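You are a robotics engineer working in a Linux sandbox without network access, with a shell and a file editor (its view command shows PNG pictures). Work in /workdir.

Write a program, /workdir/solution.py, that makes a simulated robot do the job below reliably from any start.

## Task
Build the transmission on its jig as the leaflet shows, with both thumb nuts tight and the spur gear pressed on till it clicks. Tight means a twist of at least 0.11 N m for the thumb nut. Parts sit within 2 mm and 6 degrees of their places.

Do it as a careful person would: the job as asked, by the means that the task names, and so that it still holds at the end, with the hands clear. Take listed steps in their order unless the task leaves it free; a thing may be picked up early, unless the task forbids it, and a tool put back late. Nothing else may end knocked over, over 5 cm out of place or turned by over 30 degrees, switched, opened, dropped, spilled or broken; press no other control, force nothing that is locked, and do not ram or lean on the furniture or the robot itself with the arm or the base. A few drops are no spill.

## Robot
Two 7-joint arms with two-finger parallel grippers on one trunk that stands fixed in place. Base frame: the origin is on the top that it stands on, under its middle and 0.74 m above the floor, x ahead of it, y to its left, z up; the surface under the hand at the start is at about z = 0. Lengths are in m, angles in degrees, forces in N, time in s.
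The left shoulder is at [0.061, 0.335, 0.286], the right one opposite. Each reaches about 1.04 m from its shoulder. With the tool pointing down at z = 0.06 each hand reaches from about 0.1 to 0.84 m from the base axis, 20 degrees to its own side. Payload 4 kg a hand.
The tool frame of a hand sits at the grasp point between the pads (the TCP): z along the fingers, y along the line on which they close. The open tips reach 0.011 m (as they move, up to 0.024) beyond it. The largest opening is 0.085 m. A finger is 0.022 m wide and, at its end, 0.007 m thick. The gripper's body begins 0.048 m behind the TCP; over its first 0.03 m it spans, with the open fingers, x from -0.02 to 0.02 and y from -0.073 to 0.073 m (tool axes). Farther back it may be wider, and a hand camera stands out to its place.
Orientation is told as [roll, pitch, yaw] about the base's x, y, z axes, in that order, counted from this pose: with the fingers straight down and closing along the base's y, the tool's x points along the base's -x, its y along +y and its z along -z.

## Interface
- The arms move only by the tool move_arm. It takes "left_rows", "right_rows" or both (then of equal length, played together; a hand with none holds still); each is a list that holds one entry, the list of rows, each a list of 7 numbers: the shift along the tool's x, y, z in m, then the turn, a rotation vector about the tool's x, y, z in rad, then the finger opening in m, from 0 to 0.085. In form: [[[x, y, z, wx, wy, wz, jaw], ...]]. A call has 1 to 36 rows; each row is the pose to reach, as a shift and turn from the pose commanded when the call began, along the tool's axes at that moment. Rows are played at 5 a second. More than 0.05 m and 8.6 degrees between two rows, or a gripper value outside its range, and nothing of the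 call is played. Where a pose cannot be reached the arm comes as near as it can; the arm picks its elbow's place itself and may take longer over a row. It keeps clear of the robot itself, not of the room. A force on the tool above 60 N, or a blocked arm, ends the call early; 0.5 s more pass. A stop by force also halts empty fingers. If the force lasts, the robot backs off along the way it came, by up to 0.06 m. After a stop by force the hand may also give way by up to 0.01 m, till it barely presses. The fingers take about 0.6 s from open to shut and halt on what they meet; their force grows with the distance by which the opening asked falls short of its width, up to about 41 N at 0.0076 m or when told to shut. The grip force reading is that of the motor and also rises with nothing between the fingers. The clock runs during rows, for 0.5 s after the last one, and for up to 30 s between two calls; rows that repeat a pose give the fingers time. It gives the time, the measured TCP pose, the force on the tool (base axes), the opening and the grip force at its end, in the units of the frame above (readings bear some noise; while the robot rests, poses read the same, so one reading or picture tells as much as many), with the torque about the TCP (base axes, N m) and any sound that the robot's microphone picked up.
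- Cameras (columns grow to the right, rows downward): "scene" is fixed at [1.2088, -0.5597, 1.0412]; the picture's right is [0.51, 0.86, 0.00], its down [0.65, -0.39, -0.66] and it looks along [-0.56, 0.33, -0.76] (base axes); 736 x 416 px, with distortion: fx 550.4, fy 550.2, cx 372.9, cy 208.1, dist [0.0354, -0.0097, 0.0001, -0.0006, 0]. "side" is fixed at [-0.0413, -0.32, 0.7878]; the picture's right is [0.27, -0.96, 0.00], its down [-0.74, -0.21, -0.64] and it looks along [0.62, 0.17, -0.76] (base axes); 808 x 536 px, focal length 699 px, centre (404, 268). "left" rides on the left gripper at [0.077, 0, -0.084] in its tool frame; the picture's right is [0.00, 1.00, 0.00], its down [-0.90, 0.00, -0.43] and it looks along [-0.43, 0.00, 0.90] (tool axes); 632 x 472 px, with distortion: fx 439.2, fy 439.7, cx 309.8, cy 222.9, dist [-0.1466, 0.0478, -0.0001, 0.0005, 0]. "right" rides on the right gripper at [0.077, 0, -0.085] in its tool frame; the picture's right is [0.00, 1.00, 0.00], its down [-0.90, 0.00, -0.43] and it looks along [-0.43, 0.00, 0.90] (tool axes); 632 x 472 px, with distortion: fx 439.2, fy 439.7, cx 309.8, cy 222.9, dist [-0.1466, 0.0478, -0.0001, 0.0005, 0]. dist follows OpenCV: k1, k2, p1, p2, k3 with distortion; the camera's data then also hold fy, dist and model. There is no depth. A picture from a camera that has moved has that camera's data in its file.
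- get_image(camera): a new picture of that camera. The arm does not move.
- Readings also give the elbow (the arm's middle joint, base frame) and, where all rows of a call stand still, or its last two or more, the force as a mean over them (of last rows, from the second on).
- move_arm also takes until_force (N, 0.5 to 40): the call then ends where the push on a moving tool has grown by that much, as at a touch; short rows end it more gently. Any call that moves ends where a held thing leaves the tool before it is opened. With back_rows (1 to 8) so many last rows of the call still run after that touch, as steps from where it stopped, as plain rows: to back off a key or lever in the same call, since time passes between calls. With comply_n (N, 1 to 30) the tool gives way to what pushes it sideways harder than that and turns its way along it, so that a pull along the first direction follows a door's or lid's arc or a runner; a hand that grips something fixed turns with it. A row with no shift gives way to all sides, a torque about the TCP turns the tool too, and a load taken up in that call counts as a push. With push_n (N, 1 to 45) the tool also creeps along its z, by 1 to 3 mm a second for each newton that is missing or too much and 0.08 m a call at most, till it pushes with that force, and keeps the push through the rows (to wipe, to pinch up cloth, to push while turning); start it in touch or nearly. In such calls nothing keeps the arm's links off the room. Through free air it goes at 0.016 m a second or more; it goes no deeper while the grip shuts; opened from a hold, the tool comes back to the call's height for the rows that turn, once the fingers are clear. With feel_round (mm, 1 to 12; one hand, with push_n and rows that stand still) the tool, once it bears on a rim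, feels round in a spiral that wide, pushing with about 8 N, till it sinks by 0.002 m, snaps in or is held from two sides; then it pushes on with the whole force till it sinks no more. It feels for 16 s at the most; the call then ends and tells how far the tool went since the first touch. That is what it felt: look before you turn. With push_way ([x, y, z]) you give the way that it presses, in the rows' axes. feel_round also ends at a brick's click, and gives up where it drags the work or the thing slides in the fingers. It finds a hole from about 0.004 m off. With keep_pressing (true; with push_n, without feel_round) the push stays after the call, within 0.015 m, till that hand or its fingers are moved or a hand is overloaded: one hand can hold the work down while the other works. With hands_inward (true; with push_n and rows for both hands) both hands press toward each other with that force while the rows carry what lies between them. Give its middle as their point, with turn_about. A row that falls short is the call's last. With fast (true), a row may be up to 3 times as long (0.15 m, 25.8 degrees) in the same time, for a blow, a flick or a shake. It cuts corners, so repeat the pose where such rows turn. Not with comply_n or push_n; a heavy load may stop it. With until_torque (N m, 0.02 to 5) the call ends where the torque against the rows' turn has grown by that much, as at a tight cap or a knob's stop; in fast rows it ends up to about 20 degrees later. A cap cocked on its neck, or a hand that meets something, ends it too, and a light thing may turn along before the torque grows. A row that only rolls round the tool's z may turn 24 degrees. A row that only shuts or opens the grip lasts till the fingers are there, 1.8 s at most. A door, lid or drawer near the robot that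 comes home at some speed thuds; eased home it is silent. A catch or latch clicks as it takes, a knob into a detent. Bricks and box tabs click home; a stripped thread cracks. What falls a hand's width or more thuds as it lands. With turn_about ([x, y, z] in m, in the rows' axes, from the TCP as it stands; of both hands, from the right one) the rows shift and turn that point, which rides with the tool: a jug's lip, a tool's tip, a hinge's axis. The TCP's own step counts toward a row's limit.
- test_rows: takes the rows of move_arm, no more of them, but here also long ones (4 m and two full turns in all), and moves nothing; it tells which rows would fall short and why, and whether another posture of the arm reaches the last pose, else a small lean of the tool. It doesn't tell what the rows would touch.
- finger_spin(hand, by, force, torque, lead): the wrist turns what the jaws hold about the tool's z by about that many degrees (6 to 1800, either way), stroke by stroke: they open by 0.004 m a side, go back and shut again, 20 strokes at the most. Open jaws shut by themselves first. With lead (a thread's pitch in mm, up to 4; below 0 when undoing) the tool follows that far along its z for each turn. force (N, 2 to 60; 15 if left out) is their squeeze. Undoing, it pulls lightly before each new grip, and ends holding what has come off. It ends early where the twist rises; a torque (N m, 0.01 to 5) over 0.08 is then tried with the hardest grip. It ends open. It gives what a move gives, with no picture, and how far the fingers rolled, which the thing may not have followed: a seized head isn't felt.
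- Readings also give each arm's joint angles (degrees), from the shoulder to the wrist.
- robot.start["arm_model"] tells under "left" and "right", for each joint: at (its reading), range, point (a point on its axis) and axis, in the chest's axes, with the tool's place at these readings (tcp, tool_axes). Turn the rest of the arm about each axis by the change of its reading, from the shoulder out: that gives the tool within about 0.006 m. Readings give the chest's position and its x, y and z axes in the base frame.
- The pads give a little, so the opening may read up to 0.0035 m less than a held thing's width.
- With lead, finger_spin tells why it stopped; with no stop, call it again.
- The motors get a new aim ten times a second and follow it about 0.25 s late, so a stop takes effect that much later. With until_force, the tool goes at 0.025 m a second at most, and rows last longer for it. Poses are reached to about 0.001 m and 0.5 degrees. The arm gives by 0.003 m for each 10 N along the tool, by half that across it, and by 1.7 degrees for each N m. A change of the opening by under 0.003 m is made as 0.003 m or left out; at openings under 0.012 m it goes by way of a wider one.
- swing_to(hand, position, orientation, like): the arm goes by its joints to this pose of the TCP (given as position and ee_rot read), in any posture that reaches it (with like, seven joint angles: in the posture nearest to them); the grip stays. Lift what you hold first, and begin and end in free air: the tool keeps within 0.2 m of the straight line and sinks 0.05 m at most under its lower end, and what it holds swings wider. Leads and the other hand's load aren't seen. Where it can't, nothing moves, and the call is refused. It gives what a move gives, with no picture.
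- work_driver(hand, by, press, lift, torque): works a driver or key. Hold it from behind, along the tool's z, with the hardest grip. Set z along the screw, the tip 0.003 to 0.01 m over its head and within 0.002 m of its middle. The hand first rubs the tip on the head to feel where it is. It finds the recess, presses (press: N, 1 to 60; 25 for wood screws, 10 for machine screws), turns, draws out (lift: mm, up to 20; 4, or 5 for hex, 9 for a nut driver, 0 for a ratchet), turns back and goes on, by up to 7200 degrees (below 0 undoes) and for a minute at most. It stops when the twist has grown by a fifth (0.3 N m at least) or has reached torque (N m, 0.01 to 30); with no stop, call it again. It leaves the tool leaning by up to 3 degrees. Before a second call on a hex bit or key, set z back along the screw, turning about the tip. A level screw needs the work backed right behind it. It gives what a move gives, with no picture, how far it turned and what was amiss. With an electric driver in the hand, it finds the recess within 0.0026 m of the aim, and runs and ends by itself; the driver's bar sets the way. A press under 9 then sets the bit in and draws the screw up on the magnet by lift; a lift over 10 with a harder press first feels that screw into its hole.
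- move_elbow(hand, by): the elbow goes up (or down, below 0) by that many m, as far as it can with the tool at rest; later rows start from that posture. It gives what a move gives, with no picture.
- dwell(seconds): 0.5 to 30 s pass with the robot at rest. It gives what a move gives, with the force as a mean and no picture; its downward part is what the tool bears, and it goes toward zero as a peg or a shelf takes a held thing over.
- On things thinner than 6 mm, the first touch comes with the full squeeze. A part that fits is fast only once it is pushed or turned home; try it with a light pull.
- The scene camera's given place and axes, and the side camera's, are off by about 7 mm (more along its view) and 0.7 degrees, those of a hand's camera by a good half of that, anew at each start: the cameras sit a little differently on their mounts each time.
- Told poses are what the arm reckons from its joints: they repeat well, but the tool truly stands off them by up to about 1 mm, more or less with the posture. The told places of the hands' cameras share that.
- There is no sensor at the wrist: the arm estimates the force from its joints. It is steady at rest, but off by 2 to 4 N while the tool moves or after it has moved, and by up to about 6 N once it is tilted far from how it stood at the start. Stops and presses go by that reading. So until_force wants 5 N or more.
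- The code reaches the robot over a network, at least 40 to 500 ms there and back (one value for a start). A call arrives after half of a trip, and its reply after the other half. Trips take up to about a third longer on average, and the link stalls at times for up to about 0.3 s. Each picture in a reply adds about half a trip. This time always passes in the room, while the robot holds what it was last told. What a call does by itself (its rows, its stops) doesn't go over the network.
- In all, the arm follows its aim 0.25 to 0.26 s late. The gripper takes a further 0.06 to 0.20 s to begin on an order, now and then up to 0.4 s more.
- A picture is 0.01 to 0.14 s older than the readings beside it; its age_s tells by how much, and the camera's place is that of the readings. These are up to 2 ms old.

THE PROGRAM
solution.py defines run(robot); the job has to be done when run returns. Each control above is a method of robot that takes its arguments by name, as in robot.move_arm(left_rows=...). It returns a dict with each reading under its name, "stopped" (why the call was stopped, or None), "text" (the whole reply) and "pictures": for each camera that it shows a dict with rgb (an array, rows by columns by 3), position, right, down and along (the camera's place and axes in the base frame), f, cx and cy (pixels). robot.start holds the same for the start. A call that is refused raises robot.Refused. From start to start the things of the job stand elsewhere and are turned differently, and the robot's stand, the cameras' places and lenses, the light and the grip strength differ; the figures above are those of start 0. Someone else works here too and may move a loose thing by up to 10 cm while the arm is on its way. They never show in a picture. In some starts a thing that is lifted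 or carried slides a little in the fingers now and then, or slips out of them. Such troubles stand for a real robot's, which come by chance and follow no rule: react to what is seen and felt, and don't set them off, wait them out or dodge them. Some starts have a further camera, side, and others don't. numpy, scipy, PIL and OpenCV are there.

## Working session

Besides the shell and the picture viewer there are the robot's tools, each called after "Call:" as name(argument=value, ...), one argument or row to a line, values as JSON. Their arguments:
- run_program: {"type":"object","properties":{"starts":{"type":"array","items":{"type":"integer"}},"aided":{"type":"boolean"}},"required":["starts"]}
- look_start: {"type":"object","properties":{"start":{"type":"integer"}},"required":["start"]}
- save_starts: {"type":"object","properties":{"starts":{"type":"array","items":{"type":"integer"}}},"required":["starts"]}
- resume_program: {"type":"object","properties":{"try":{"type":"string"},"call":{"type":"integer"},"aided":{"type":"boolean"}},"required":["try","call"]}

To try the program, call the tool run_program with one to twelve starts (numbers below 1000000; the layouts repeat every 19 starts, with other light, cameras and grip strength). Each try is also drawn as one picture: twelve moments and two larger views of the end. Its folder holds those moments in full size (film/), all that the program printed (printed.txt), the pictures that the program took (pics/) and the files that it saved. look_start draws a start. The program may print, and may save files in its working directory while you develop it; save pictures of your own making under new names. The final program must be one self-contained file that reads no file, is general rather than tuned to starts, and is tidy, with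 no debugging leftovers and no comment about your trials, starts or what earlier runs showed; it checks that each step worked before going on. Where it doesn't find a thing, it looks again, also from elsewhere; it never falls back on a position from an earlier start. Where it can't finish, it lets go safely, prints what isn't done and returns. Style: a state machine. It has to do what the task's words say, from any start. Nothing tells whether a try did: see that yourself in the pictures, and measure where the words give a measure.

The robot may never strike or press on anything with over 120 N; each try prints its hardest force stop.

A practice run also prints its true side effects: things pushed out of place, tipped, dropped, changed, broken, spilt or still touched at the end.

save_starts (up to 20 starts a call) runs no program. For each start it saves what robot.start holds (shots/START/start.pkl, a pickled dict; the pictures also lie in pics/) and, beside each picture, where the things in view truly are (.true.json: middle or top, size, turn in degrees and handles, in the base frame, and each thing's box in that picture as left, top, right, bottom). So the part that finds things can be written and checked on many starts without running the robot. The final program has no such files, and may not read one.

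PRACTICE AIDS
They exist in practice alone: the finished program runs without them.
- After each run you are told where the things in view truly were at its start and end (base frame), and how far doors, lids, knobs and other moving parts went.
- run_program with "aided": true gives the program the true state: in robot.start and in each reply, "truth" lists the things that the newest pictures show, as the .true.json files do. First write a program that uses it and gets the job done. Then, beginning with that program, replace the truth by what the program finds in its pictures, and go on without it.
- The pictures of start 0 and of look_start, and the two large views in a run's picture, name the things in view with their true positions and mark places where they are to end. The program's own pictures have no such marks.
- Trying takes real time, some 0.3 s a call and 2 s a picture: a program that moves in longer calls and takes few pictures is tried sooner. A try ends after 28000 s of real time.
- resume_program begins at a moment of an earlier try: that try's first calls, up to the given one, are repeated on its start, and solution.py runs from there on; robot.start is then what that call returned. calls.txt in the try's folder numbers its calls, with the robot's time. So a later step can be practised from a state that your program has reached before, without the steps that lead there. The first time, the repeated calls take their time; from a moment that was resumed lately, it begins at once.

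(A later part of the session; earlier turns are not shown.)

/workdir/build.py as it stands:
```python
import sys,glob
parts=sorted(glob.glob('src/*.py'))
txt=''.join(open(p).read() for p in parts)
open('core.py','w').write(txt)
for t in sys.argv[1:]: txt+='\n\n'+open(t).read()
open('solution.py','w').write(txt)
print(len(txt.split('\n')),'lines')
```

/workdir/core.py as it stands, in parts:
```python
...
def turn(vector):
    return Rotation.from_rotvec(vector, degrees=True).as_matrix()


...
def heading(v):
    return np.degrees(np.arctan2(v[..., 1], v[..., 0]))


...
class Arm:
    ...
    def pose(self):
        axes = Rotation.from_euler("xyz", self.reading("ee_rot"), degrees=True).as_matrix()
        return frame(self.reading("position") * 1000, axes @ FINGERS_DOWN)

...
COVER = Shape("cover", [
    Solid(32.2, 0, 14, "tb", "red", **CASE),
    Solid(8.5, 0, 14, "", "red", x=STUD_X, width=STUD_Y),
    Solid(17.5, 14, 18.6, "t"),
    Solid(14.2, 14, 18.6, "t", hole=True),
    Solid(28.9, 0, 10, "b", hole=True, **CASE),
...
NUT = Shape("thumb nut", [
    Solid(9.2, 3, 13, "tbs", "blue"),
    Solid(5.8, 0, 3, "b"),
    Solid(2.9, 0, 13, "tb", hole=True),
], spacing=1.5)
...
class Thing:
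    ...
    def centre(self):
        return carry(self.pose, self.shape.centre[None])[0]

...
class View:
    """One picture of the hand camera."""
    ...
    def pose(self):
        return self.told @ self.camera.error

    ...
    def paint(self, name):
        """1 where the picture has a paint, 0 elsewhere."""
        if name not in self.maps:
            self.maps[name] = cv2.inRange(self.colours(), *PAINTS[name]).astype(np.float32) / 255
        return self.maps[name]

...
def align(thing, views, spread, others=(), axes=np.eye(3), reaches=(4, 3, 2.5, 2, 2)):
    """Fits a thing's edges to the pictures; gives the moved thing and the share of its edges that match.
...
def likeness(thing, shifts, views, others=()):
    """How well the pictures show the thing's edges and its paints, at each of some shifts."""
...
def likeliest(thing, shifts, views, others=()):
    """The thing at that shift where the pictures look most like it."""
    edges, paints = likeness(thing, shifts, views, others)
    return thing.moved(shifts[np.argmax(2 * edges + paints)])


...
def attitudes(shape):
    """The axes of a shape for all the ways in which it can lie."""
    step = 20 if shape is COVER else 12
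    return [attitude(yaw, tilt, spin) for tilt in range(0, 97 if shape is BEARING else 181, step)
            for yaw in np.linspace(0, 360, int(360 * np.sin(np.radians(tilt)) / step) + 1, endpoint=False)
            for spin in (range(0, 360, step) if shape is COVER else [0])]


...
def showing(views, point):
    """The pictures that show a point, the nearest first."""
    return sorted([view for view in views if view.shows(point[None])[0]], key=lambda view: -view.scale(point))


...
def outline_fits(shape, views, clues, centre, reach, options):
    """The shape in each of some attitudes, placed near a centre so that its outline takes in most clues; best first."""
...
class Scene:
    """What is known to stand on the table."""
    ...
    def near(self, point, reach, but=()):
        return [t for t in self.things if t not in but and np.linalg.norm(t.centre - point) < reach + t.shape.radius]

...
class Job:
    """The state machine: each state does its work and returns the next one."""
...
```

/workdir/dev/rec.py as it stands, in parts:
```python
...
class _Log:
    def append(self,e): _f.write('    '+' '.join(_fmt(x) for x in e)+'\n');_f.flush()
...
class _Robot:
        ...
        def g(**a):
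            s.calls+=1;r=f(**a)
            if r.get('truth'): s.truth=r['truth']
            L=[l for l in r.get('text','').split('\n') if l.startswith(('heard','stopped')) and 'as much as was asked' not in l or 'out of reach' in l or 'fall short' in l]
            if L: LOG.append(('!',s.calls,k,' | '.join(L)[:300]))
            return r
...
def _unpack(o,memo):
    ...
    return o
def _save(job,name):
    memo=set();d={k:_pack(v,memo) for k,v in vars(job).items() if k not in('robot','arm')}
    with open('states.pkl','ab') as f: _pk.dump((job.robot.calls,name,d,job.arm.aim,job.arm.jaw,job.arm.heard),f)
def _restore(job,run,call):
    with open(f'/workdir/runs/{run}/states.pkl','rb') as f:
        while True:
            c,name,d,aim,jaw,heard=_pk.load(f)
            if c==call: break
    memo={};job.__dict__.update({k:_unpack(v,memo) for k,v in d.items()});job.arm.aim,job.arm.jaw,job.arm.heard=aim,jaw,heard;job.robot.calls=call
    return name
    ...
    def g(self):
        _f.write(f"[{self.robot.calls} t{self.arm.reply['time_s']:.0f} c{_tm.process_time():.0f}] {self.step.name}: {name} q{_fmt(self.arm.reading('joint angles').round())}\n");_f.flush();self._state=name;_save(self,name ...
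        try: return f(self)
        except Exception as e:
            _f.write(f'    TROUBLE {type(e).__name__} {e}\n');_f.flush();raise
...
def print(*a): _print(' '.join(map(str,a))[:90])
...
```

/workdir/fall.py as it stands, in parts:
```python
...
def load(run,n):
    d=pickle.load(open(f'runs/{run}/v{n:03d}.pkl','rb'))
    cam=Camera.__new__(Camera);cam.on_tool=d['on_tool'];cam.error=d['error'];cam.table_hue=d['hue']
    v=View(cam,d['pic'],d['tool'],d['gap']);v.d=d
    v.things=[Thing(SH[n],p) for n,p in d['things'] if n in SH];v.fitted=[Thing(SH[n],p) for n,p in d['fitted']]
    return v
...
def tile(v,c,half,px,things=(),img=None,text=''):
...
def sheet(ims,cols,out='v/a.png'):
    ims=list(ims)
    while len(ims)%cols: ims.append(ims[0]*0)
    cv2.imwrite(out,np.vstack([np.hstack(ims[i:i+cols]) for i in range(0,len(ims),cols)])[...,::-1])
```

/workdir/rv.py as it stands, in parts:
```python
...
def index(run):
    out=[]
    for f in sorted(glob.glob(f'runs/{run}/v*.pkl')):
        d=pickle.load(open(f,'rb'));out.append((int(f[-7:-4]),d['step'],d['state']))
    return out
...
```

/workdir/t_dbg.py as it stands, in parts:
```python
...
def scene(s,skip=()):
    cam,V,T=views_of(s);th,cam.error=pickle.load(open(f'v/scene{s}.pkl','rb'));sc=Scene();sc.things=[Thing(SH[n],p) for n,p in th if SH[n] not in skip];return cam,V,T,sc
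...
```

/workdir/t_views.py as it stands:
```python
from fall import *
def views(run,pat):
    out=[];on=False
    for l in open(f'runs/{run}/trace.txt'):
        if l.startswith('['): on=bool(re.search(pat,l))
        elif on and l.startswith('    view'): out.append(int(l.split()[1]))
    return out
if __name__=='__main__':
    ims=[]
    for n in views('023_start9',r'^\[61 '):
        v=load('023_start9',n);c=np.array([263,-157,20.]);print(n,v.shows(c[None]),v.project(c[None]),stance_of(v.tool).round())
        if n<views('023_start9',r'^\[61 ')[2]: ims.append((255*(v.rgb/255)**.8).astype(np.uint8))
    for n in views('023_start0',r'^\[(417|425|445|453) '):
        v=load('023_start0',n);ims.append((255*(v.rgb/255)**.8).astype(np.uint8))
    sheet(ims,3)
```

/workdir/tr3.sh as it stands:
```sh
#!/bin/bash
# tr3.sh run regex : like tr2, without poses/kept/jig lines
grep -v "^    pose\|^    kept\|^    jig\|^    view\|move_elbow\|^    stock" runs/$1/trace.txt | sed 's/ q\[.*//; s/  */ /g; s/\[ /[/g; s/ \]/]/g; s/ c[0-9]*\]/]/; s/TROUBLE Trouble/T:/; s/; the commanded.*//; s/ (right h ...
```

View /workdir/v/a.png

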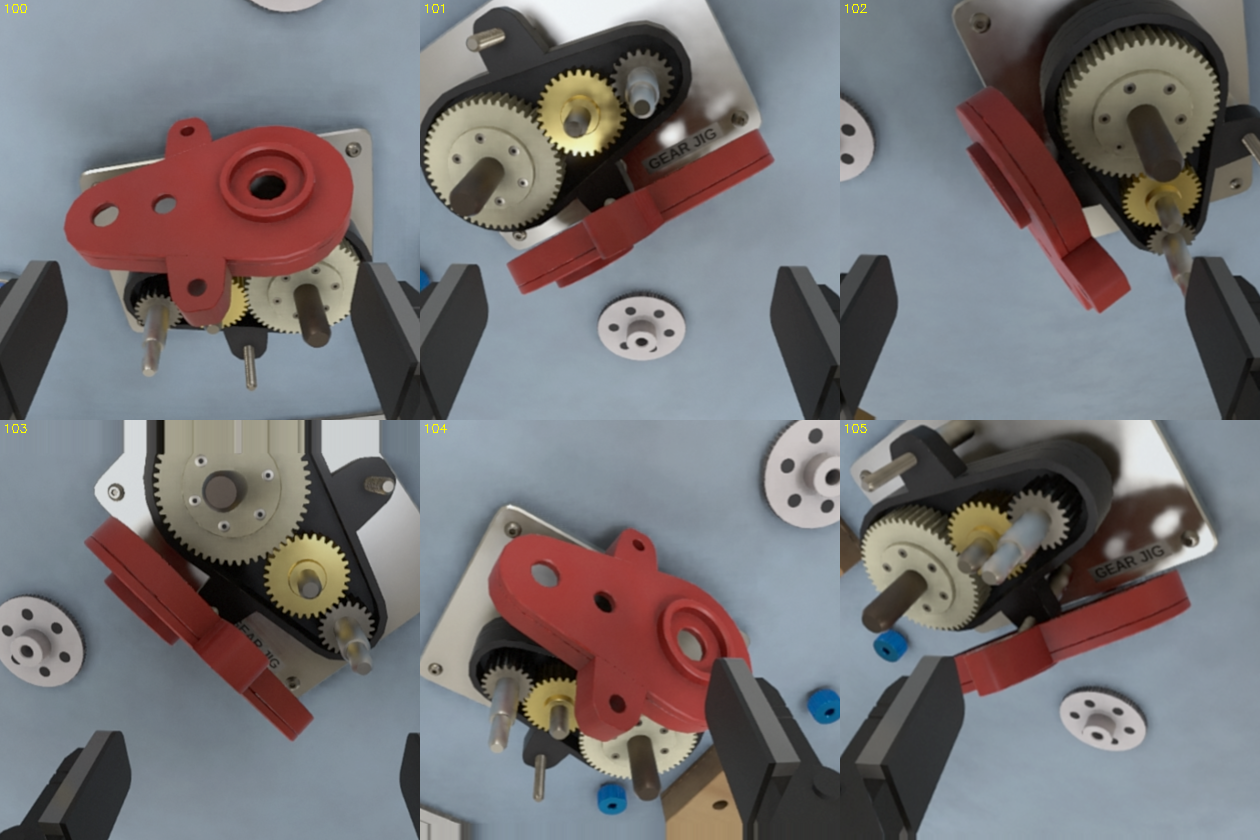

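```bash
cd /workdir && export OMP_NUM_THREADS=1 && python3 build.py && cat t_study.py | head -30; grep -A14 "^\[600 " runs/024_start7/trace.txt | grep pose | cut -c1-120; cat > t_a.py <<'E'
from t_views import *
import time
run='024_start7'
vs=[load(run,n) for n in (100,101,102)]
sc=Scene();sc.things=vs[0].things
print([t.shape.name for t in sc.things])
clues=[sc.clues(COVER,v) for v in vs]
spot=np.array([550,-116,23.4])
t0=time.time()
fits=outline_fits(COVER,vs,clues,spot,24,attitudes(COVER));print(time.time()-t0)
for t in fits[:8]: print(t.centre,t.tilt,heading(t.pose[:3,2]),t.pose[:3,0])
ims=[tile(v,np.array([550,-115,45.]),85,420,[fits[0]]) for v in vs]+[tile(v,np.array([550,-115,45.]),85,420,[],img=((c+1)*127).astype(np.uint8)) for v,c in zip(vs,clues)]
sheet(ims,3)
E
python3 t_a.py
```

```text
1720 lines
from fall import *
import sys,time
from multiprocessing import Pool
cv2.setNumThreads(1)
C=cases()
def one(k):
    rng=np.random.default_rng(k)
    views,t=get(C[k]);c=np.array(t['centre'])*1000;shape=C[k][1];t0=time.time();core.LOG.clear()
    sc=Scene();sc.things=views[0].things
    s,sure=sc.study(shape,views,np.r_[c[:2]+rng.uniform(-8,8,2),max(15,c[2]-10)])
    if s is None: return f'{k} {shape.name} none',[]
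    L=sorted(core.LOG,key=lambda l:-l[-1]);alt=[l for l in L if abs(l[2]-s.tilt)>2.5][:1]
    tt=min(t['tilt'],180-t['tilt'] if shape is BEARING else 999)
    txt=' '.join(map(str,[k,shape.name[:5],'t',tt,'got %.1f'%s.tilt,s.centre-c,'%.2f f%.2f l%.2f =%.2f'%L[0][3:],'| alt',*['%.0f %.2f f%.2f l%.2f =%.2f'%l[2:] for l in alt],'%.0fs'%(time.time()-t0),'  <<<' if abs(s.tilt-tt)>3 or np.linalg.norm(s.centre-c)>2.3 else '']))
    return txt,[tile(v,s.centre,shape.radius*1.3+8,240,[s],text=str(k)) for v in views]
if __name__=='__main__':
    ks=[int(a) for a in sys.argv[1:]] or [k for k in range(len(C)) if k not in (4,5,6,7,8,9,10,11,12,53,59)]
    ims=[]
    for txt,im in Pool(2).imap(one,ks): print(txt,flush=True);ims+=im
    if len(ks)<13: sheet(ims,6)
    pose [ 548.97 -112.18   40.64] 129.48 0.28 0.75 -0.25 1.07
    pose [ 549.08 -112.09   10.89] 176.06 0.04 0.50 -2.67 -2.05
    pose [ 551.12 -115.52   44.46] 49.44 0.40 0.76 -0.29 1.19
    pose [ 551.48 -115.25    9.51] 0.02 0.16 0.46 -3.20 -2.49
    pose [ 550.39 -112.64   42.29] 129.80 0.27 0.73 -0.00 1.28
    pose [ 550.22 -112.47   10.74] 175.99 0.06 0.50 -2.84 -2.19
    pose [ 550.87 -115.32   45.45] 51.54 0.34 0.74 -0.00 1.31
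    pose [ 551.78 -115.25    9.45] 0.04 0.08 0.46 -3.30 -2.70
    pose [ 553.88 -106.37   33.49] 168.77 0.16 0.54 -0.78 0.08
    pose [ 553.74 -106.19   36.76] 176.00 0.16 0.51 -0.03 0.77
['jig', 'bearing', 'differential gear', 'idler gear', 'top shaft', 'spur gear', 'bearing', 'thumb nut', 'thumb nut', 'leaflet', 'gear block']
5.113811254501343
[ 549.4 -119.5   46.2] 59.999999999999986 -90.00000000000001 [1.  0.1 0.2]
[ 546.5 -113.7   46.2] 119.99999999999999 89.99999999999999 [1.  0.1 0.2]
[ 549.4 -116.6   43.3] 119.99999999999999 89.99999999999999 [ 1.  -0.1 -0.2]
[ 549.4 -119.5   46.2] 59.999999999999986 -90.00000000000001 [ 1.  -0.1 -0.2]
[ 546.5 -110.7   46.2] 140.0 89.99999999999999 [1.  0.1 0.1]
[ 546.5 -113.7   46.2] 39.99999999999999 -90.00000000000001 [1.  0.1 0.1]
[ 549.4 -110.7   37.5] 19.999999999999993 -102.85714285714282 [ 1.  -0.1  0.1]
[ 546.5 -116.6   43.3] 119.99999999999999 89.99999999999999 [-1.  -0.1 -0.2]
```

View /workdir/v/a.png

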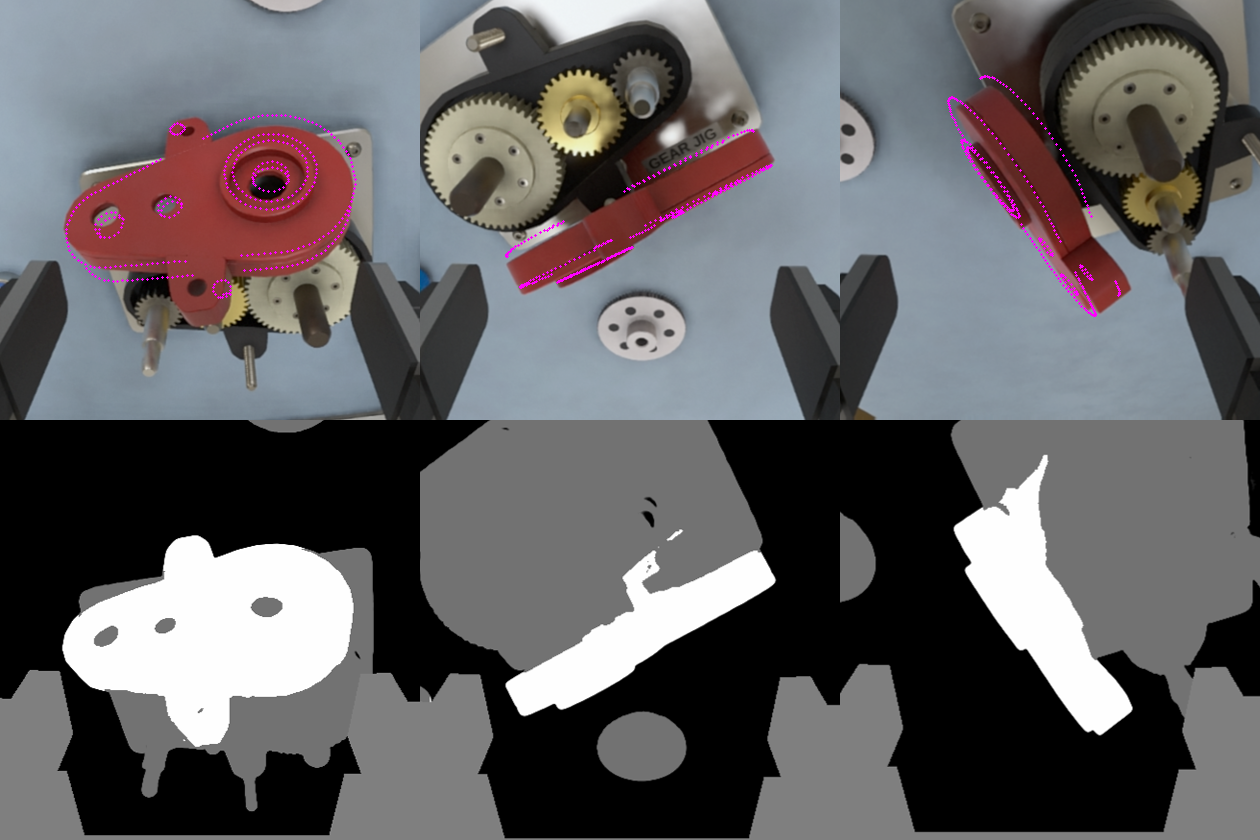

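```bash
cd /workdir && export OMP_NUM_THREADS=1 && cat > t_a.py <<'E'
from t_views import *
import time
run='024_start7'
for ns in ((100,101,102),(103,104,105)):
  vs=[load(run,n) for n in ns]
  sc=Scene();sc.things=vs[0].things
  clues=[sc.clues(COVER,v) for v in vs]
  spot=np.array([550,-116,23.4]);others=sc.near(spot,110)
  fits=outline_fits(COVER,vs,clues,spot,24,attitudes(COVER))
  start=fits[0]
  shifts=np.array(list(product(np.arange(-1.6, 1.7, 0.8), repeat=3)))
  turns = turn(list(product(*[(-10, -5, 0, 5, 10)] * 3)))
  t0=time.time()
  finer = outline_fits(COVER, vs, clues, start.centre, COVER.radius / 5, start.pose[:3, :3] @ turns);print(time.time()-t0)
  for k,t in enumerate(finer[:40]):
    t0=time.time();g=likeliest(t,shifts,vs,others);e=likeness(g,np.zeros((1,3)),vs,others);t1=time.time()
    if k<6 or abs(t.tilt-65)<3:
        s,m=align(g,vs,[5,5,5,10,10,10],others,g.pose[:3,:3],(9, 7, 5, 4, 3, 2.5, 2, 2))
        s2,m2=align(g,vs,[5,5,5,10,10,10],others,g.pose[:3,:3],(20,16,12,12,9, 7, 5, 4, 3, 2.5, 2, 2))
        print(k,t.centre,'%.0f'%t.tilt,t.pose[:3,0],'%.2f'%e[0][0],'->',s.centre,'%.0f %.2f'%(s.tilt,m),'| %.0f %.2f'%(s2.tilt,m2),'%.2f %.2f'%(t1-t0,time.time()-t1))
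E
python3 t_a.py
```

```text
0.263901948928833
0 [ 549.4 -119.5   46.2] 65 [ 1.  0. -0.] 0.64 -> [ 551.6 -119.7   46.4] 65 0.88 | 65 0.88 0.25 1.42
1 [ 549.4 -119.5   46.2] 65 [1.  0.  0.1] 0.63 -> [ 551.6 -119.7   46.4] 65 0.87 | 65 0.88 0.18 1.43
2 [ 549.4 -119.5   46.2] 70 [ 1.  0. -0.] 0.57 -> [ 551.7 -119.6   46.5] 65 0.88 | 65 0.88 0.18 1.47
3 [ 549.4 -119.5   46.2] 60 [ 1. -0. -0.] 0.45 -> [ 551.7 -119.    45.7] 60 0.52 | 65 0.88 0.19 1.47
4 [ 549.4 -119.5   46.2] 60 [1.  0.  0.1] 0.43 -> [ 551.8 -119.2   46.3] 60 0.53 | 65 0.88 0.18 1.46
5 [ 549.4 -119.5   46.2] 70 [1.  0.1 0.1] 0.52 -> [ 551.7 -119.6   46.4] 65 0.88 | 65 0.88 0.18 1.48
7 [ 549.4 -119.5   46.2] 65 [1.  0.1 0.2] 0.51 -> [ 551.6 -118.9   48.5] 65 0.72 | 65 0.88 0.17 1.42
8 [ 552.3 -119.5   46.2] 65 [ 1.   0.1 -0. ] 0.60 -> [ 551.7 -118.4   46.4] 66 0.62 | 65 0.88 0.17 1.44
11 [ 549.4 -119.5   46.2] 66 [ 1.  -0.1  0. ] 0.28 -> [ 551.7 -118.4   46.5] 65 0.40 | 65 0.88 0.18 1.47
12 [ 549.4 -119.5   46.2] 66 [ 1.  -0.   0.1] 0.36 -> [ 550.5 -118.4   45.5] 65 0.46 | 65 0.84 0.18 1.49
25 [ 549.4 -119.5   46.2] 64 [1.  0.1 0. ] 0.46 -> [ 550.9 -117.5   48. ] 66 0.49 | 65 0.88 0.19 1.53
31 [ 549.4 -119.5   46.2] 66 [1.  0.  0.2] 0.30 -> [ 550.5 -118.5   47. ] 66 0.40 | 65 0.88 0.21 1.59
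38 [ 549.4 -119.5   46.2] 65 [1.  0.1 0.2] 0.43 -> [ 551.  -118.6   49.6] 65 0.52 | 65 0.68 0.21 1.70
0.266249418258667
0 [ 552.3 -119.5   46.2] 65 [ 1.  0. -0.] 0.65 -> [ 551.8 -119.6   47.2] 65 0.92 | 65 0.92 0.24 1.38
1 [ 552.3 -119.5   46.2] 65 [1.  0.  0.1] 0.64 -> [ 551.7 -119.6   47.2] 65 0.92 | 65 0.92 0.16 1.37
2 [ 552.3 -119.5   46.2] 60 [1.  0.  0.1] 0.48 -> [ 551.7 -119.6   47.2] 65 0.92 | 65 0.92 0.15 1.36
3 [ 552.3 -119.5   46.2] 60 [ 1. -0. -0.] 0.46 -> [ 551.3 -119.8   46.9] 64 0.77 | 65 0.92 0.15 1.34
4 [ 552.3 -119.5   46.2] 65 [ 1.   0.1 -0. ] 0.51 -> [ 551.5 -118.9   46. ] 65 0.63 | 65 0.92 0.16 1.36
5 [ 552.3 -119.5   46.2] 65 [1.  0.1 0.2] 0.62 -> [ 551.7 -121.2   44.5] 65 0.74 | 65 0.93 0.17 1.40
14 [ 552.3 -119.5   46.2] 64 [1.  0.1 0. ] 0.36 -> [ 551.4 -119.3   45.7] 64 0.57 | 65 0.92 0.17 1.40
21 [ 549.4 -116.6   46.2] 66 [ 1.  -0.1  0. ] 0.37 -> [ 551.4 -116.5   44.8] 65 0.38 | 65 0.57 0.18 1.43
22 [ 549.4 -116.6   43.3] 66 [ 1.  -0.   0.1] 0.40 -> [ 550.3 -117.1   43.8] 64 0.40 | 65 0.56 0.18 1.41
25 [ 552.3 -119.5   46.2] 65 [1.  0.1 0.2] 0.60 -> [ 552.3 -121.1   44.9] 65 0.61 | 65 0.72 0.17 1.44
30 [ 549.4 -116.6   43.3] 66 [1.  0.  0.2] 0.36 -> [ 551.1 -117.5   41.8] 65 0.38 | 64 0.54 0.17 1.47
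```

```bash
cd /workdir && export OMP_NUM_THREADS=1 && cat > st.py <<'E'
# offline access to saved job states: job=state(run,call)
from t_views import *
import types
_src=open('dev/rec.py').read()
_a=_src.index('_SH={');_b=_src.index('def _save')
import pickle as _pk
RESUME=[None]
exec(_src[_a:_b])
class FakeArm: pass
def state(run,call,name=None):
    RESUME[0]=run
    with open(f'runs/{run}/states.pkl','rb') as f:
        while True:
            c,nm,d,aim,jaw,heard=_pk.load(f)
            if c==call and name in (None,nm): break
    job=Job.__new__(Job);memo={};job.__dict__.update({k:_unpack(v,memo) for k,v in d.items()})
    job.arm=FakeArm();job.arm.aim,job.arm.jaw=aim,jaw
    return job
def vw(job,run,n):
    d=pickle.load(open(f'runs/{run}/v{n:03d}.pkl','rb'));v=View(job.camera,d['pic'],d['tool'],d['gap']);v.d=d;return v
E
cat > t_a.py <<'E'
from st import *
run='024_start7';job=state(run,600)
vs=[vw(job,run,n) for n in (100,101,102)];spot=np.array([550,-116,23.4])
ex=[v for v in showing(job.views,spot) if v.paint('new').any()];print([v.n for v in ex])
al=vs+ex
clues=[job.scene.clues(COVER,v) for v in al]
fits=outline_fits(COVER,al,clues,spot,24,attitudes(COVER))
for t in fits[:4]: print(t.centre,t.tilt,heading(t.pose[:3,2]),t.pose[:3,0])
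ims=[tile(v,np.array([550,-115,45.]),85,320,[fits[0]]) for v in ex]+[tile(v,np.array([550,-115,45.]),85,320,[],img=((c+1)*127).astype(np.uint8)) for v,c in zip(ex,clues[3:])]
sheet(ims,4)
E
python3 t_a.py
```

```text
[99, 98, 96, 97]
[ 549.4 -110.7   40.4] 140.0 89.99999999999999 [1.  0.1 0.1]
[ 549.4 -113.7   43.3] 39.99999999999999 -90.00000000000001 [1.  0.1 0.1]
[ 546.5 -110.7   40.4] 140.0 89.99999999999999 [-1.  -0.1 -0.1]
[ 546.5 -113.7   43.3] 39.99999999999999 -90.00000000000001 [-1.  -0.1 -0.1]
```

View /workdir/v/a.png

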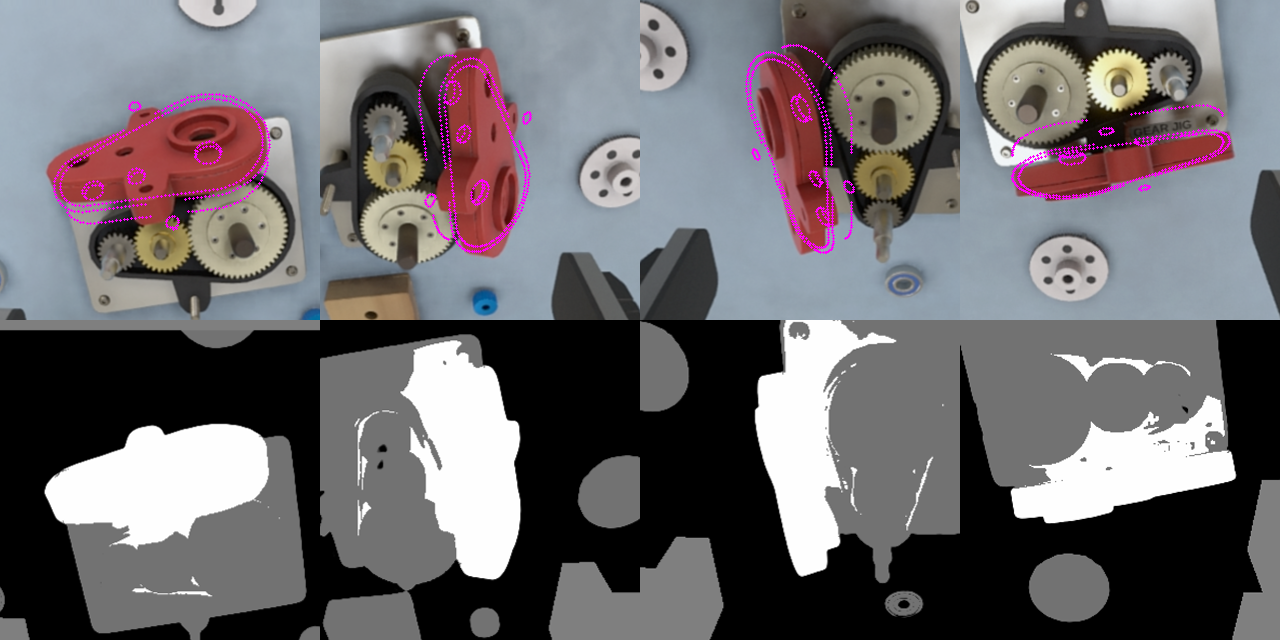

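```bash
cd /workdir && export OMP_NUM_THREADS=1 && N=22 L=300 ./tr3.sh 024_start17 "second thumb" | head -24
```

```text
[757 t1909] second thumb nut: choose | T: no such part is in sight and in reach
[757 t1909] second thumb nut: recover | check [0.77 0.5 -1.84] 0.22 0.34 0.00 | check [0.12 0.28 0.82] 0.44 0.28 0.00
[804 t1999] second thumb nut: study
[804 t1999] second thumb nut: choose | T: no such part is in sight and in reach
[804 t1999] second thumb nut: recover | check [0.59 -0.61 0.04] 0.31 0.21 0.00 | check [0.07 0.24 0.95] 0.47 0.27 0.00
[851 t2090] second thumb nut: study
[851 t2090] second thumb nut: choose | T: no such part is in sight and in reach
[851 t2090] second thumb nut: recover | check [0.71 0.41 -1.72] 0.07 0.33 0.00 | check [0.04 0.27 0.9] 0.47 0.28 0.00
[898 t2180] second thumb nut: study
[898 t2180] second thumb nut: choose | T: no such part is in sight and in reach
[898 t2180] second thumb nut: recover | check [0.48 0.78 0.55] 0.37 0.30 0.00 | check [0.02 0.29 0.81] 0.44 0.28 0.00
[945 t2271] second thumb nut: study
[945 t2271] second thumb nut: choose | T: no such part is in sight and in reach
[945 t2271] second thumb nut: recover | check [0.74 0.53 -1.62] 0.17 0.33 0.00 | check [0.1 0.26 0.87] 0.45 0.27 0.00
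[992 t2359] second thumb nut: study
[992 t2359] second thumb nut: choose | T: no such part is in sight and in reach
[992 t2359] second thumb nut: recover | check [0.63 0.84 -0.58] 0.32 0.28 0.00 | check [0.06 0.28 0.78] 0.47 0.29 0.00
[1039 t2452] second thumb nut: study
[1039 t2452] second thumb nut: choose | T: no such part is in sight and in reach
[1039 t2452] second thumb nut: recover | check [0.73 0.87 -1.01] 0.33 0.28 0.00 | check [-0.01 0.24 0.82] 0.49 0.27 0.00
[1086 t2542] second thumb nut: study
[1086 t2542] second thumb nut: choose | T: no such part is in sight and in reach
```

```bash
cd /workdir && export OMP_NUM_THREADS=1 && N=22 L=420 ./tr3.sh 024_start17 "first thumb" | head -24; cat > t_a.py <<'E'
from st import *
run='024_start17';job=state(run,804)
print([(t.shape.name,t.centre.round(),round(t.tilt)) for t in job.scene.things if t not in job.fitted])
v=job.views[-1];v=vw(job,run,v.n);print([(t['name'],t['centre'],t.get('tilt')) for t in v.d['truth'] if 'nut' in t['name']])
sheet([tile(v,np.array([543,-70,60.]),75,320,[t for t in job.scene.things if t.shape is NUT]) for v in job.views[-4:]],4)
E
python3 t_a.py
```

```text
[624 t1448] first thumb nut: choose | grasp [515 -198 28 0 -0 179] 18.60 34.60 -1 0.03
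[626 t1456] first thumb nut: inspect | seen [1.1 -0.96 -0.01] 0.01 0.99
[628 t1457] first thumb nut: pick | hold [-0.85 -0.01 0.08] 0.02 0.93
[634 t1468] first thumb nut: bring | INJECT 9 12 [546 -32 137] | T: not in the fingers, which read 0.0 mm
[637 t1473] first thumb nut: recover | check [0.7 -1.09 -0.95] 0.21 0.34 0.00 | check [0.3 0.52 1.68] 0.37 0.57 0.00
[684 t1540] first thumb nut: study | located thumb nut [542 -76 73.02] [543.57 -76.39 64.35] 113.70 0.69
[697 t1587] first thumb nut: choose | grasp [752 46 29 -0 -20 0] 18.60 34.60 0 51.95
[699 t1620] first thumb nut: inspect | seen [1.19 -0.06 -0.02] 0.03 0.90
[701 t1622] first thumb nut: pick
[707 t1633] first thumb nut: set_down | (5) down [-0.1 0.52 -0.26] [0.5 0.8 5.2] | stood [678 -25 29 -7 -19 -20] [-0.1 0.52 -0.26] 0.00
[718 t1650] first thumb nut: choose | grasp [686 -28 28 0 -0 -18] 18.60 34.60 -1 0.81
[720 t1682] first thumb nut: inspect | seen [-2.54 1.37 -0.03] 0.01 0.95
[722 t1684] first thumb nut: pick | hold [-0.18 -0.11 0.1] 0.04 0.95
[728 t1694] first thumb nut: bring
[731 t1701] first thumb nut: offer | slid 0.00 | (7) down [-0.54 0.04 4.28] [-6.6 -3.1 12.2] | height 62.27
[745 t1720] first thumb nut: screw | spun 60.89 (strokes: 6) | spun 60.49 (strokes: 6) | ! 751 finger_spin stopped: the twist at the wrist rose to the torque asked for | spun 59.49 (stopped: the twist at the wrist rose to the torque asked for)
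[753 t1905] first thumb nut: check | check [-0.08 -0.16 0.26] 0.19 0.95 0.95
[('jig', array([544., -70.,  34.]), 0), ('spur gear', array([666.,  60.,   8.]), 0), ('bearing', array([ 403., -215.,    4.]), 0), ('thumb nut', array([544., -76.,  64.]), 114), ('leaflet', array([467., 251., 107.]), 63), ('gear block', array([348., -25.,  11.]), 0)]
[('thumb nut', [0.543, -0.075, 0.065], 180), ('thumb nut', [0.544, -0.032, 0.065], 0)]
```

View /workdir/v/a.png

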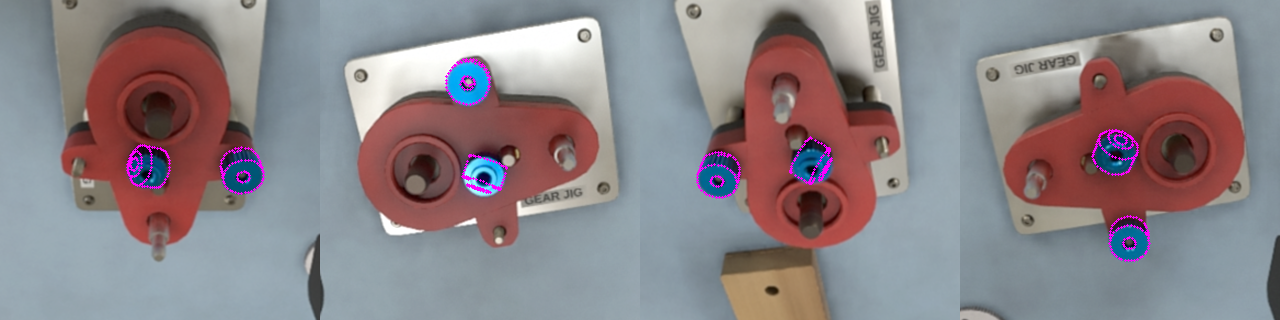

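```bash
cd /workdir && export OMP_NUM_THREADS=1 && grep -n -B6 -A3 "force" runs/024_start2/trace.txt | grep -v "pose\|kept\|view" | cut -c1-170 | head -30; echo; N=8 L=300 ./tr3.sh 024_start13 "cover:"; echo;  N=8 L=300 ./tr3.sh 024_start18 "idler gear:"; cat runs/0{17,18,19,20,22,23,24}_*/trace.txt | awk '/^\[/{s=$0; sub(/ q\[.*/,"",s); sub(/^[^]]*\] /,"",s)} /^    check/{print s"|"$NF}' | sort | awk -F'|' '{a[$1]=a[$1]" "$2} END{for(k in a) print k":"a[k]}' | sort | grep ": check" | cut -c1-260
```

```text
594-    down [ 0.18 -0.07  3.4 ] [-0.3 -0.3 15.3]
595-    down [-0.02  0.03  3.3 ] [-1.9 -1.2 20. ]
596-    down [-0.22  0.13  3.  ] [-3.7 -1.6 23.3]
597-    down [-0.72  0.23  2.5 ] [-5.9 -1.5 27. ]
598-    down [-0.82  0.33  2.5 ] [-5.9 -1.7 31.7]
599-    down [-0.92  0.33  2.4 ] [-7.1 -2.4 35.2]
601-    pressed -0.40 [-2.  -1.1  2.3] 
602-[834 t2146 c369] upper bearing: check q[ 30.  38.   1.  87.  -0.  54. -29.]

[751 t1651] cover: choose | grasp [733 -102 28 -4 -9 153] 17.00 33.00 0 57.67
[753 t1658] cover: inspect | seen [-0.36 0.43 0] 0.03 0.91
[755 t1659] cover: pick | T: not in the fingers, which read 19.7 mm
[760 t1667] cover: recover | check [0.38 0.11 -0.52] 0.65 0.43 0.00 | check [0.08 -0.97 4.85] 0.49 0.40 0.00
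[807 t1731] cover: study
[807 t1731] cover: choose | grasp [787 -102 25 18 -9 64] 64.90 80.90 0 57.77
[809 t1740] cover: inspect | seen [1.28 0.33 0.03] 0.04 0.88
[811 t1742] cover: pick

[274 t685] idler gear: choose | grasp [509 18 54 0 0 -180] 8.00 24.00 -1 0.00
[276 t690] idler gear: inspect | seen [-0.6 -0.06 -0] 0.01 0.78
[278 t692] idler gear: pick
[284 t705] idler gear: bring | INJECT 8 12 [554 -70 149] | T: not in the fingers, which read 0.0 mm
[287 t710] idler gear: recover | ! 288 move_arm heard: thud | check [0.07 0.86 -0.9] 0.45 0.19 0.00 | check [0.21 -0.68 2.67] 0.33 0.23 0.00
[334 t776] idler gear: study | located idler gear [390 -16 36.92] [404.72 -7.28 19.47] 32.29 0.01 | located idler gear [410 -16 36.92] [419.16 -7.08 15.61] 49.00 0.09 | located idler gear [370 -16 36.92] [393.7 -6.05 20] 0.00 0.04 | located spur gear [762 -184 15] [761.32 -183.43 7.39] 0.02 0.99
[388 t938] idler gear: choose | T: no such part is in sight and in reach
[388 t938] idler gear: recover | check [-0.53 -0.04 4.01] 0.58 0.23 0.00 | check [-0.52 0.73 -1.34] 0.43 0.15 0.01
cover: check: 0.81 0.81 0.82 0.83 0.84 0.85 0.87 0.87 0.87 0.87 0.88 0.92 [0.89]) [0.91]) [0.92]) [0.92]) [0.92]) [0.93]) [0.93])
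differential gear: check: 0.66 0.66 0.66 0.69 0.70 0.70 0.71 0.72 0.72 0.73 0.73 0.73 0.75 0.76 0.77 0.80 0.81 0.81 [0.83]) [0.83]) [0.85]) [0.86]) [0.86]) [0.86]) [0.88]) [0.89])
first thumb nut: check: 0.94 0.94 0.95 0.95 0.95 0.95 0.96 0.98 0.98 0.98 0.98 0.99 [0.67]) [0.68]) [0.72]) [0.75]) [0.77]) [0.7]) [0.8])
idler gear: check: 0.64 0.66 0.71 0.71 0.71 0.72 0.73 0.74 0.74 0.75 0.75 0.76 0.79 0.79 0.83 0.85 [0.85]) [0.91]) [0.92]) [0.92]) [0.94]) [0.94]) [0.96]) [0.96])
lower bearing: check: 0.91 0.92 0.92 0.92 0.94 0.95 0.97 0.97 0.98 0.98 0.98 0.98 0.98 0.98 0.98 0.98 0.99 0.99 0.99 0.99 0.99 1.00 [0.73]) [0.75]) [0.75]) [0.77]) [0.79]) [0.82]) [0.86]) [0.8])
second thumb nut: check: 0.93 0.94 0.94 0.95 0.95 0.95 0.96 0.96 0.96 0.98 0.99 [0.67]) [0.71]) [0.72]) [0.73]) [0.73]) [0.74]) [0.7])
spur gear: check: 0.92 0.94 0.94 0.95 0.95 0.95 0.96 0.96 0.97 0.97 0.98 [0.85]) [0.85]) [0.87]) [0.91])
top shaft: check: 0.47 0.54 0.60 0.62 0.63 0.63 0.67 0.69 0.72 0.73 0.73 0.75 0.78 0.79 [0.61]) [0.61]) [0.62]) [0.67]) [0.67]) [0.67]) [0.67]) [0.68])
upper bearing: check: 0.97 0.98 0.98 0.99 0.99 0.99 0.99 0.99 0.99 1.00 1.00 [0.75]) [0.76]) [0.77]) [0.7])cat: 'runs/018_*/trace.txt': No such file or directory
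cat: 'runs/019_*/trace.txt': No such file or directory
```

View /workdir/start0/pics/000_scene.png

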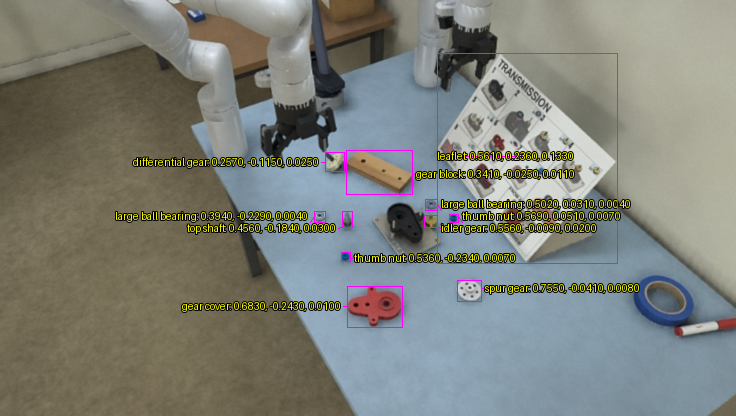

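```bash
cd /workdir && head -5 runs/024_start2/calls.txt | cut -c1-250; grep -i -E "stop|press" runs/024_start2/calls.txt | cut -c1-220 | head; sed -n 600p runs/024_start2/trace.txt | cut -c1-300; grep '^    !' runs/024_start2/trace.txt | cut -c1-170 | grep -v move_elbow | head -20
```

```text
1 2.1 s move_arm
2 2.5 s test_rows
3 5.1 s move_arm
4 6.5 s dwell
5 6.8 s get_image
    ! 832 move_arm stopped in row 2 (right hand): the force on the tool passed its limit at 71 N (the readings are from after the stop); the commanded pose is now the measured one
    ! 649 finger_spin stopped: the twist at the wrist rose to the torque asked for
    ! 780 finger_spin stopped: the twist at the wrist rose to the torque asked for
    ! 832 move_arm stopped in row 2 (right hand): the force on the tool passed its limit at 71 N (the readings are from after the stop); the commanded pose is now the mea
    ! 901 move_arm heard: snap
```

```bash
cd /workdir && grep -h "passed its limit" runs/0{17,20,22,23,24}_*/trace.txt | cut -c1-120; sed -n 575,601p runs/024_start2/trace.txt | cut -c1-70 | grep -v "!" ; for r in runs/0{17,20,22,24}_*; do awk -v r=$r '/^\[/{s=$0; sub(/ q\[.*/,"",s); sub(/^[^]]*\] /,"",s); m=0} /^    down/{v=$NF; gsub(/\]/,"",v); if(v=="") v=$(NF-1); if(v+0>m) m=v+0} /^    pressed/{printf "%s=%s ",substr(s,1,5),m} END{print ""}' $r/trace.txt; done | grep upper
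```

```text
    ! 571 move_arm stopped in row 2 (right hand): the force on the tool passed its limit at 60 N (the readings are from 
    ! 832 move_arm stopped in row 2 (right hand): the force on the tool passed its limit at 71 N (the readings are from 
    slid 0.00
    jig [0.42 0.17 0.05] 0.02 0.99
    down [-0.4  -0.09 22.74] [0.1 1.3 0.1]
    down [ 0.1  -0.29 20.04] [ 0.2  0.6 -0.1]
    down [ 0.2  -0.09 17.94] [0.2 0.3 0.7]
    down [ 0.7   0.31 17.94] [-0.5 -0.1  5.5]
    down [ 0.5   0.11 16.44] [-1.3  0.2  6.1]
    down [ 0.7   0.41 15.54] [-1.5 -0.5  9.8]
    height 73.54
[812 t2112 c369] upper bearing: press q[ 30.  38.   1.  85.  -1.  57. 
    down [ 0.48 -0.17 17.3 ] [ 0.2  0.6 -0.4]
    down [ 0.28  0.53 15.5 ] [-0.3  0.7  1.6]
    down [ 0.08  0.53 15.4 ] [ 0.3 -0.3  6.2]
    down [ 0.38  0.43 15.4 ] [-0.8  0.   9.5]
    down [ 0.58  0.13 13.7 ] [-1.7 -0.1 12. ]
    down [ 0.08 -0.07 13.  ] [-1.8 -0.7 14.3]
    down [ 0.08  0.13 10.4 ] [-1.6 -0.3 14.6]
    down [ 0.08 -0.07  7.9 ] [ 0.9  0.5 14.9]
    down [0.08 0.23 5.1 ] [-0.9 -0.3 13.7]
    down [ 0.18 -0.07  3.4 ] [-0.3 -0.3 15.3]
    down [-0.02  0.03  3.3 ] [-1.9 -1.2 20. ]
    down [-0.22  0.13  3.  ] [-3.7 -1.6 23.3]
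    down [-0.72  0.23  2.5 ] [-5.9 -1.5 27. ]
    down [-0.82  0.33  2.5 ] [-5.9 -1.7 31.7]
    down [-0.92  0.33  2.4 ] [-7.1 -2.4 35.2]
    pressed -0.40 [-2.  -1.1  2.3] 
lower=0 lower=0 upper=0 upper=0 upper=0 upper=0 upper=0 spur =0 spur =0 
lower=0 upper=0 upper=0 spur =0 
lower=0 lower=0 upper=0 upper=0 upper=0 upper=0 upper=0 
lower=0 upper=0 upper=0 upper=0 upper=0 upper=0 
lower=0 lower=0 upper=0 upper=0 spur =0 spur =0 
lower=0 upper=0 upper=0 upper=0 spur =0 spur =0 
lower=0 lower=0 upper=0 upper=0 upper=0 upper=0 upper=0 
lower=23.7 upper=30.5 spur =31.2 
lower=15.9 upper=23.4 spur =33.4 
lower=25.6 upper=38.9 spur =33.3 
lower=24.7 upper=36.7 spur =22.7 
lower=27.2 cover=25 cover=25.5 cover=25.5 cover=0 upper=25.5 spur =20 
lower=19.2 upper=32.9 spur =17.3 
lower=33.5 upper=29.3 spur =34.4 
lower=20.2 upper=35.7 spur =22 
lower=17.4 idler=0.9 idler=0.7 idler=0.7 upper=19.9 spur =32 
lower=23 upper=39.3 spur =32.6 
lower=24.5 upper=35.2 spur =30.7 
```

```bash
cd /workdir && export OMP_NUM_THREADS=1 && cat > t_a.py <<'E'
from t_views import *
import collections
R=collections.defaultdict(list)
for r in sorted(glob.glob('runs/02[0234]_*')):
    w=None;st=None
    for l in open(r+'/trace.txt'):
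        if l.startswith('['): st=l.split(': ')[1].split()[0];step=l.split('] ')[1].split(':')[0]
        m=re.match(r'    grasp \[.*\] ([\d.]+) ',l)
        if m: w=float(m[1])
        if st=='pick' and l.startswith('    view') and w:
            d=pickle.load(open(f'{r}/v{int(l.split()[1]):03d}.pkl','rb'));R[w].append(round(d['gap'],1))
for w in sorted(R): print(w,sorted(R[w]))
E
python3 t_a.py | cut -c1-330
```

```text
8.0 [0.0, 7.9, 7.9, 7.9, 7.9, 7.9, 7.9, 8.0, 8.0, 8.0, 8.0, 8.0, 8.1, 8.1, 8.1, 8.1, 8.1]
9.9 [9.6, 9.7, 9.7, 9.9, 9.9, 9.9, 9.9, 9.9, 9.9, 10.0, 10.0, 10.0, 10.0, 10.0, 10.0, 10.1, 10.1]
11.1 [11.0, 11.0, 11.1, 11.1, 11.2, 11.2, 11.2, 11.2, 11.2, 11.2, 11.2, 11.2, 11.2, 11.2, 11.2, 11.2, 11.2, 11.2, 11.2, 11.2, 11.7]
17.0 [19.7]
17.7 [17.5, 17.6, 17.6, 18.0, 18.0, 18.0, 18.1, 18.1]
18.6 [18.2, 18.4, 18.4, 18.4, 18.4, 18.4, 18.4, 18.6, 18.6, 18.8, 18.8, 18.8, 18.8, 18.8, 18.9, 18.9, 18.9, 18.9]
21.0 [18.7, 18.7, 18.7, 18.7, 18.7, 18.7, 18.7, 18.7, 18.7]
24.0 [0.0, 0.0, 0.0, 0.0, 0.0, 0.0, 0.0, 0.0, 0.0, 7.9, 7.9, 7.9, 7.9, 7.9, 8.0, 8.0, 8.0, 8.1, 8.1, 8.1, 8.1, 8.1, 8.1, 8.2]
25.9 [9.6, 9.9, 9.9, 9.9, 9.9, 9.9, 9.9, 9.9, 10.0, 10.0, 10.0, 10.1]
27.1 [11.1, 11.1, 11.2, 11.2, 11.2, 11.2, 11.2, 11.2, 11.2, 11.2, 11.2, 11.2, 11.3, 11.3]
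27.5 [27.2, 27.2, 27.2, 27.2, 27.3, 27.3, 27.3, 27.3, 27.3, 27.3, 27.3, 27.5, 27.6, 27.6, 27.6, 27.6, 27.6, 27.6, 27.6, 27.6, 27.7, 27.8, 27.9, 27.9, 28.1, 28.1, 28.1]
29.0 [28.4, 28.5, 28.5, 28.9, 28.9]
33.7 [17.5, 17.5, 17.6, 17.6, 17.6, 17.6, 17.7, 17.7, 17.7, 17.8, 17.8, 17.9, 17.9, 17.9, 17.9]
34.6 [18.4, 18.4, 18.7, 18.7, 18.7, 18.7, 18.7, 18.7, 18.7, 18.7, 18.8, 18.8, 18.9, 18.9, 18.9, 18.9, 18.9, 18.9, 18.9, 18.9]
43.5 [0.0, 0.0, 27.1, 27.1, 27.2, 27.2, 27.2, 27.2, 27.3, 27.4, 27.5, 27.5, 27.5, 27.6, 27.6, 27.6, 27.6, 27.6, 27.6, 27.7, 27.9, 27.9, 28.0, 28.1, 28.1]
51.6 [50.0, 50.4, 50.4, 50.4, 50.7, 50.8, 50.8]
64.9 [64.8, 64.8, 64.8, 64.8, 64.8, 64.8, 64.9, 65.0, 65.0, 65.0]
80.9 [64.6, 64.7, 64.8, 64.8, 64.8, 64.8, 64.9, 64.9, 64.9]
```

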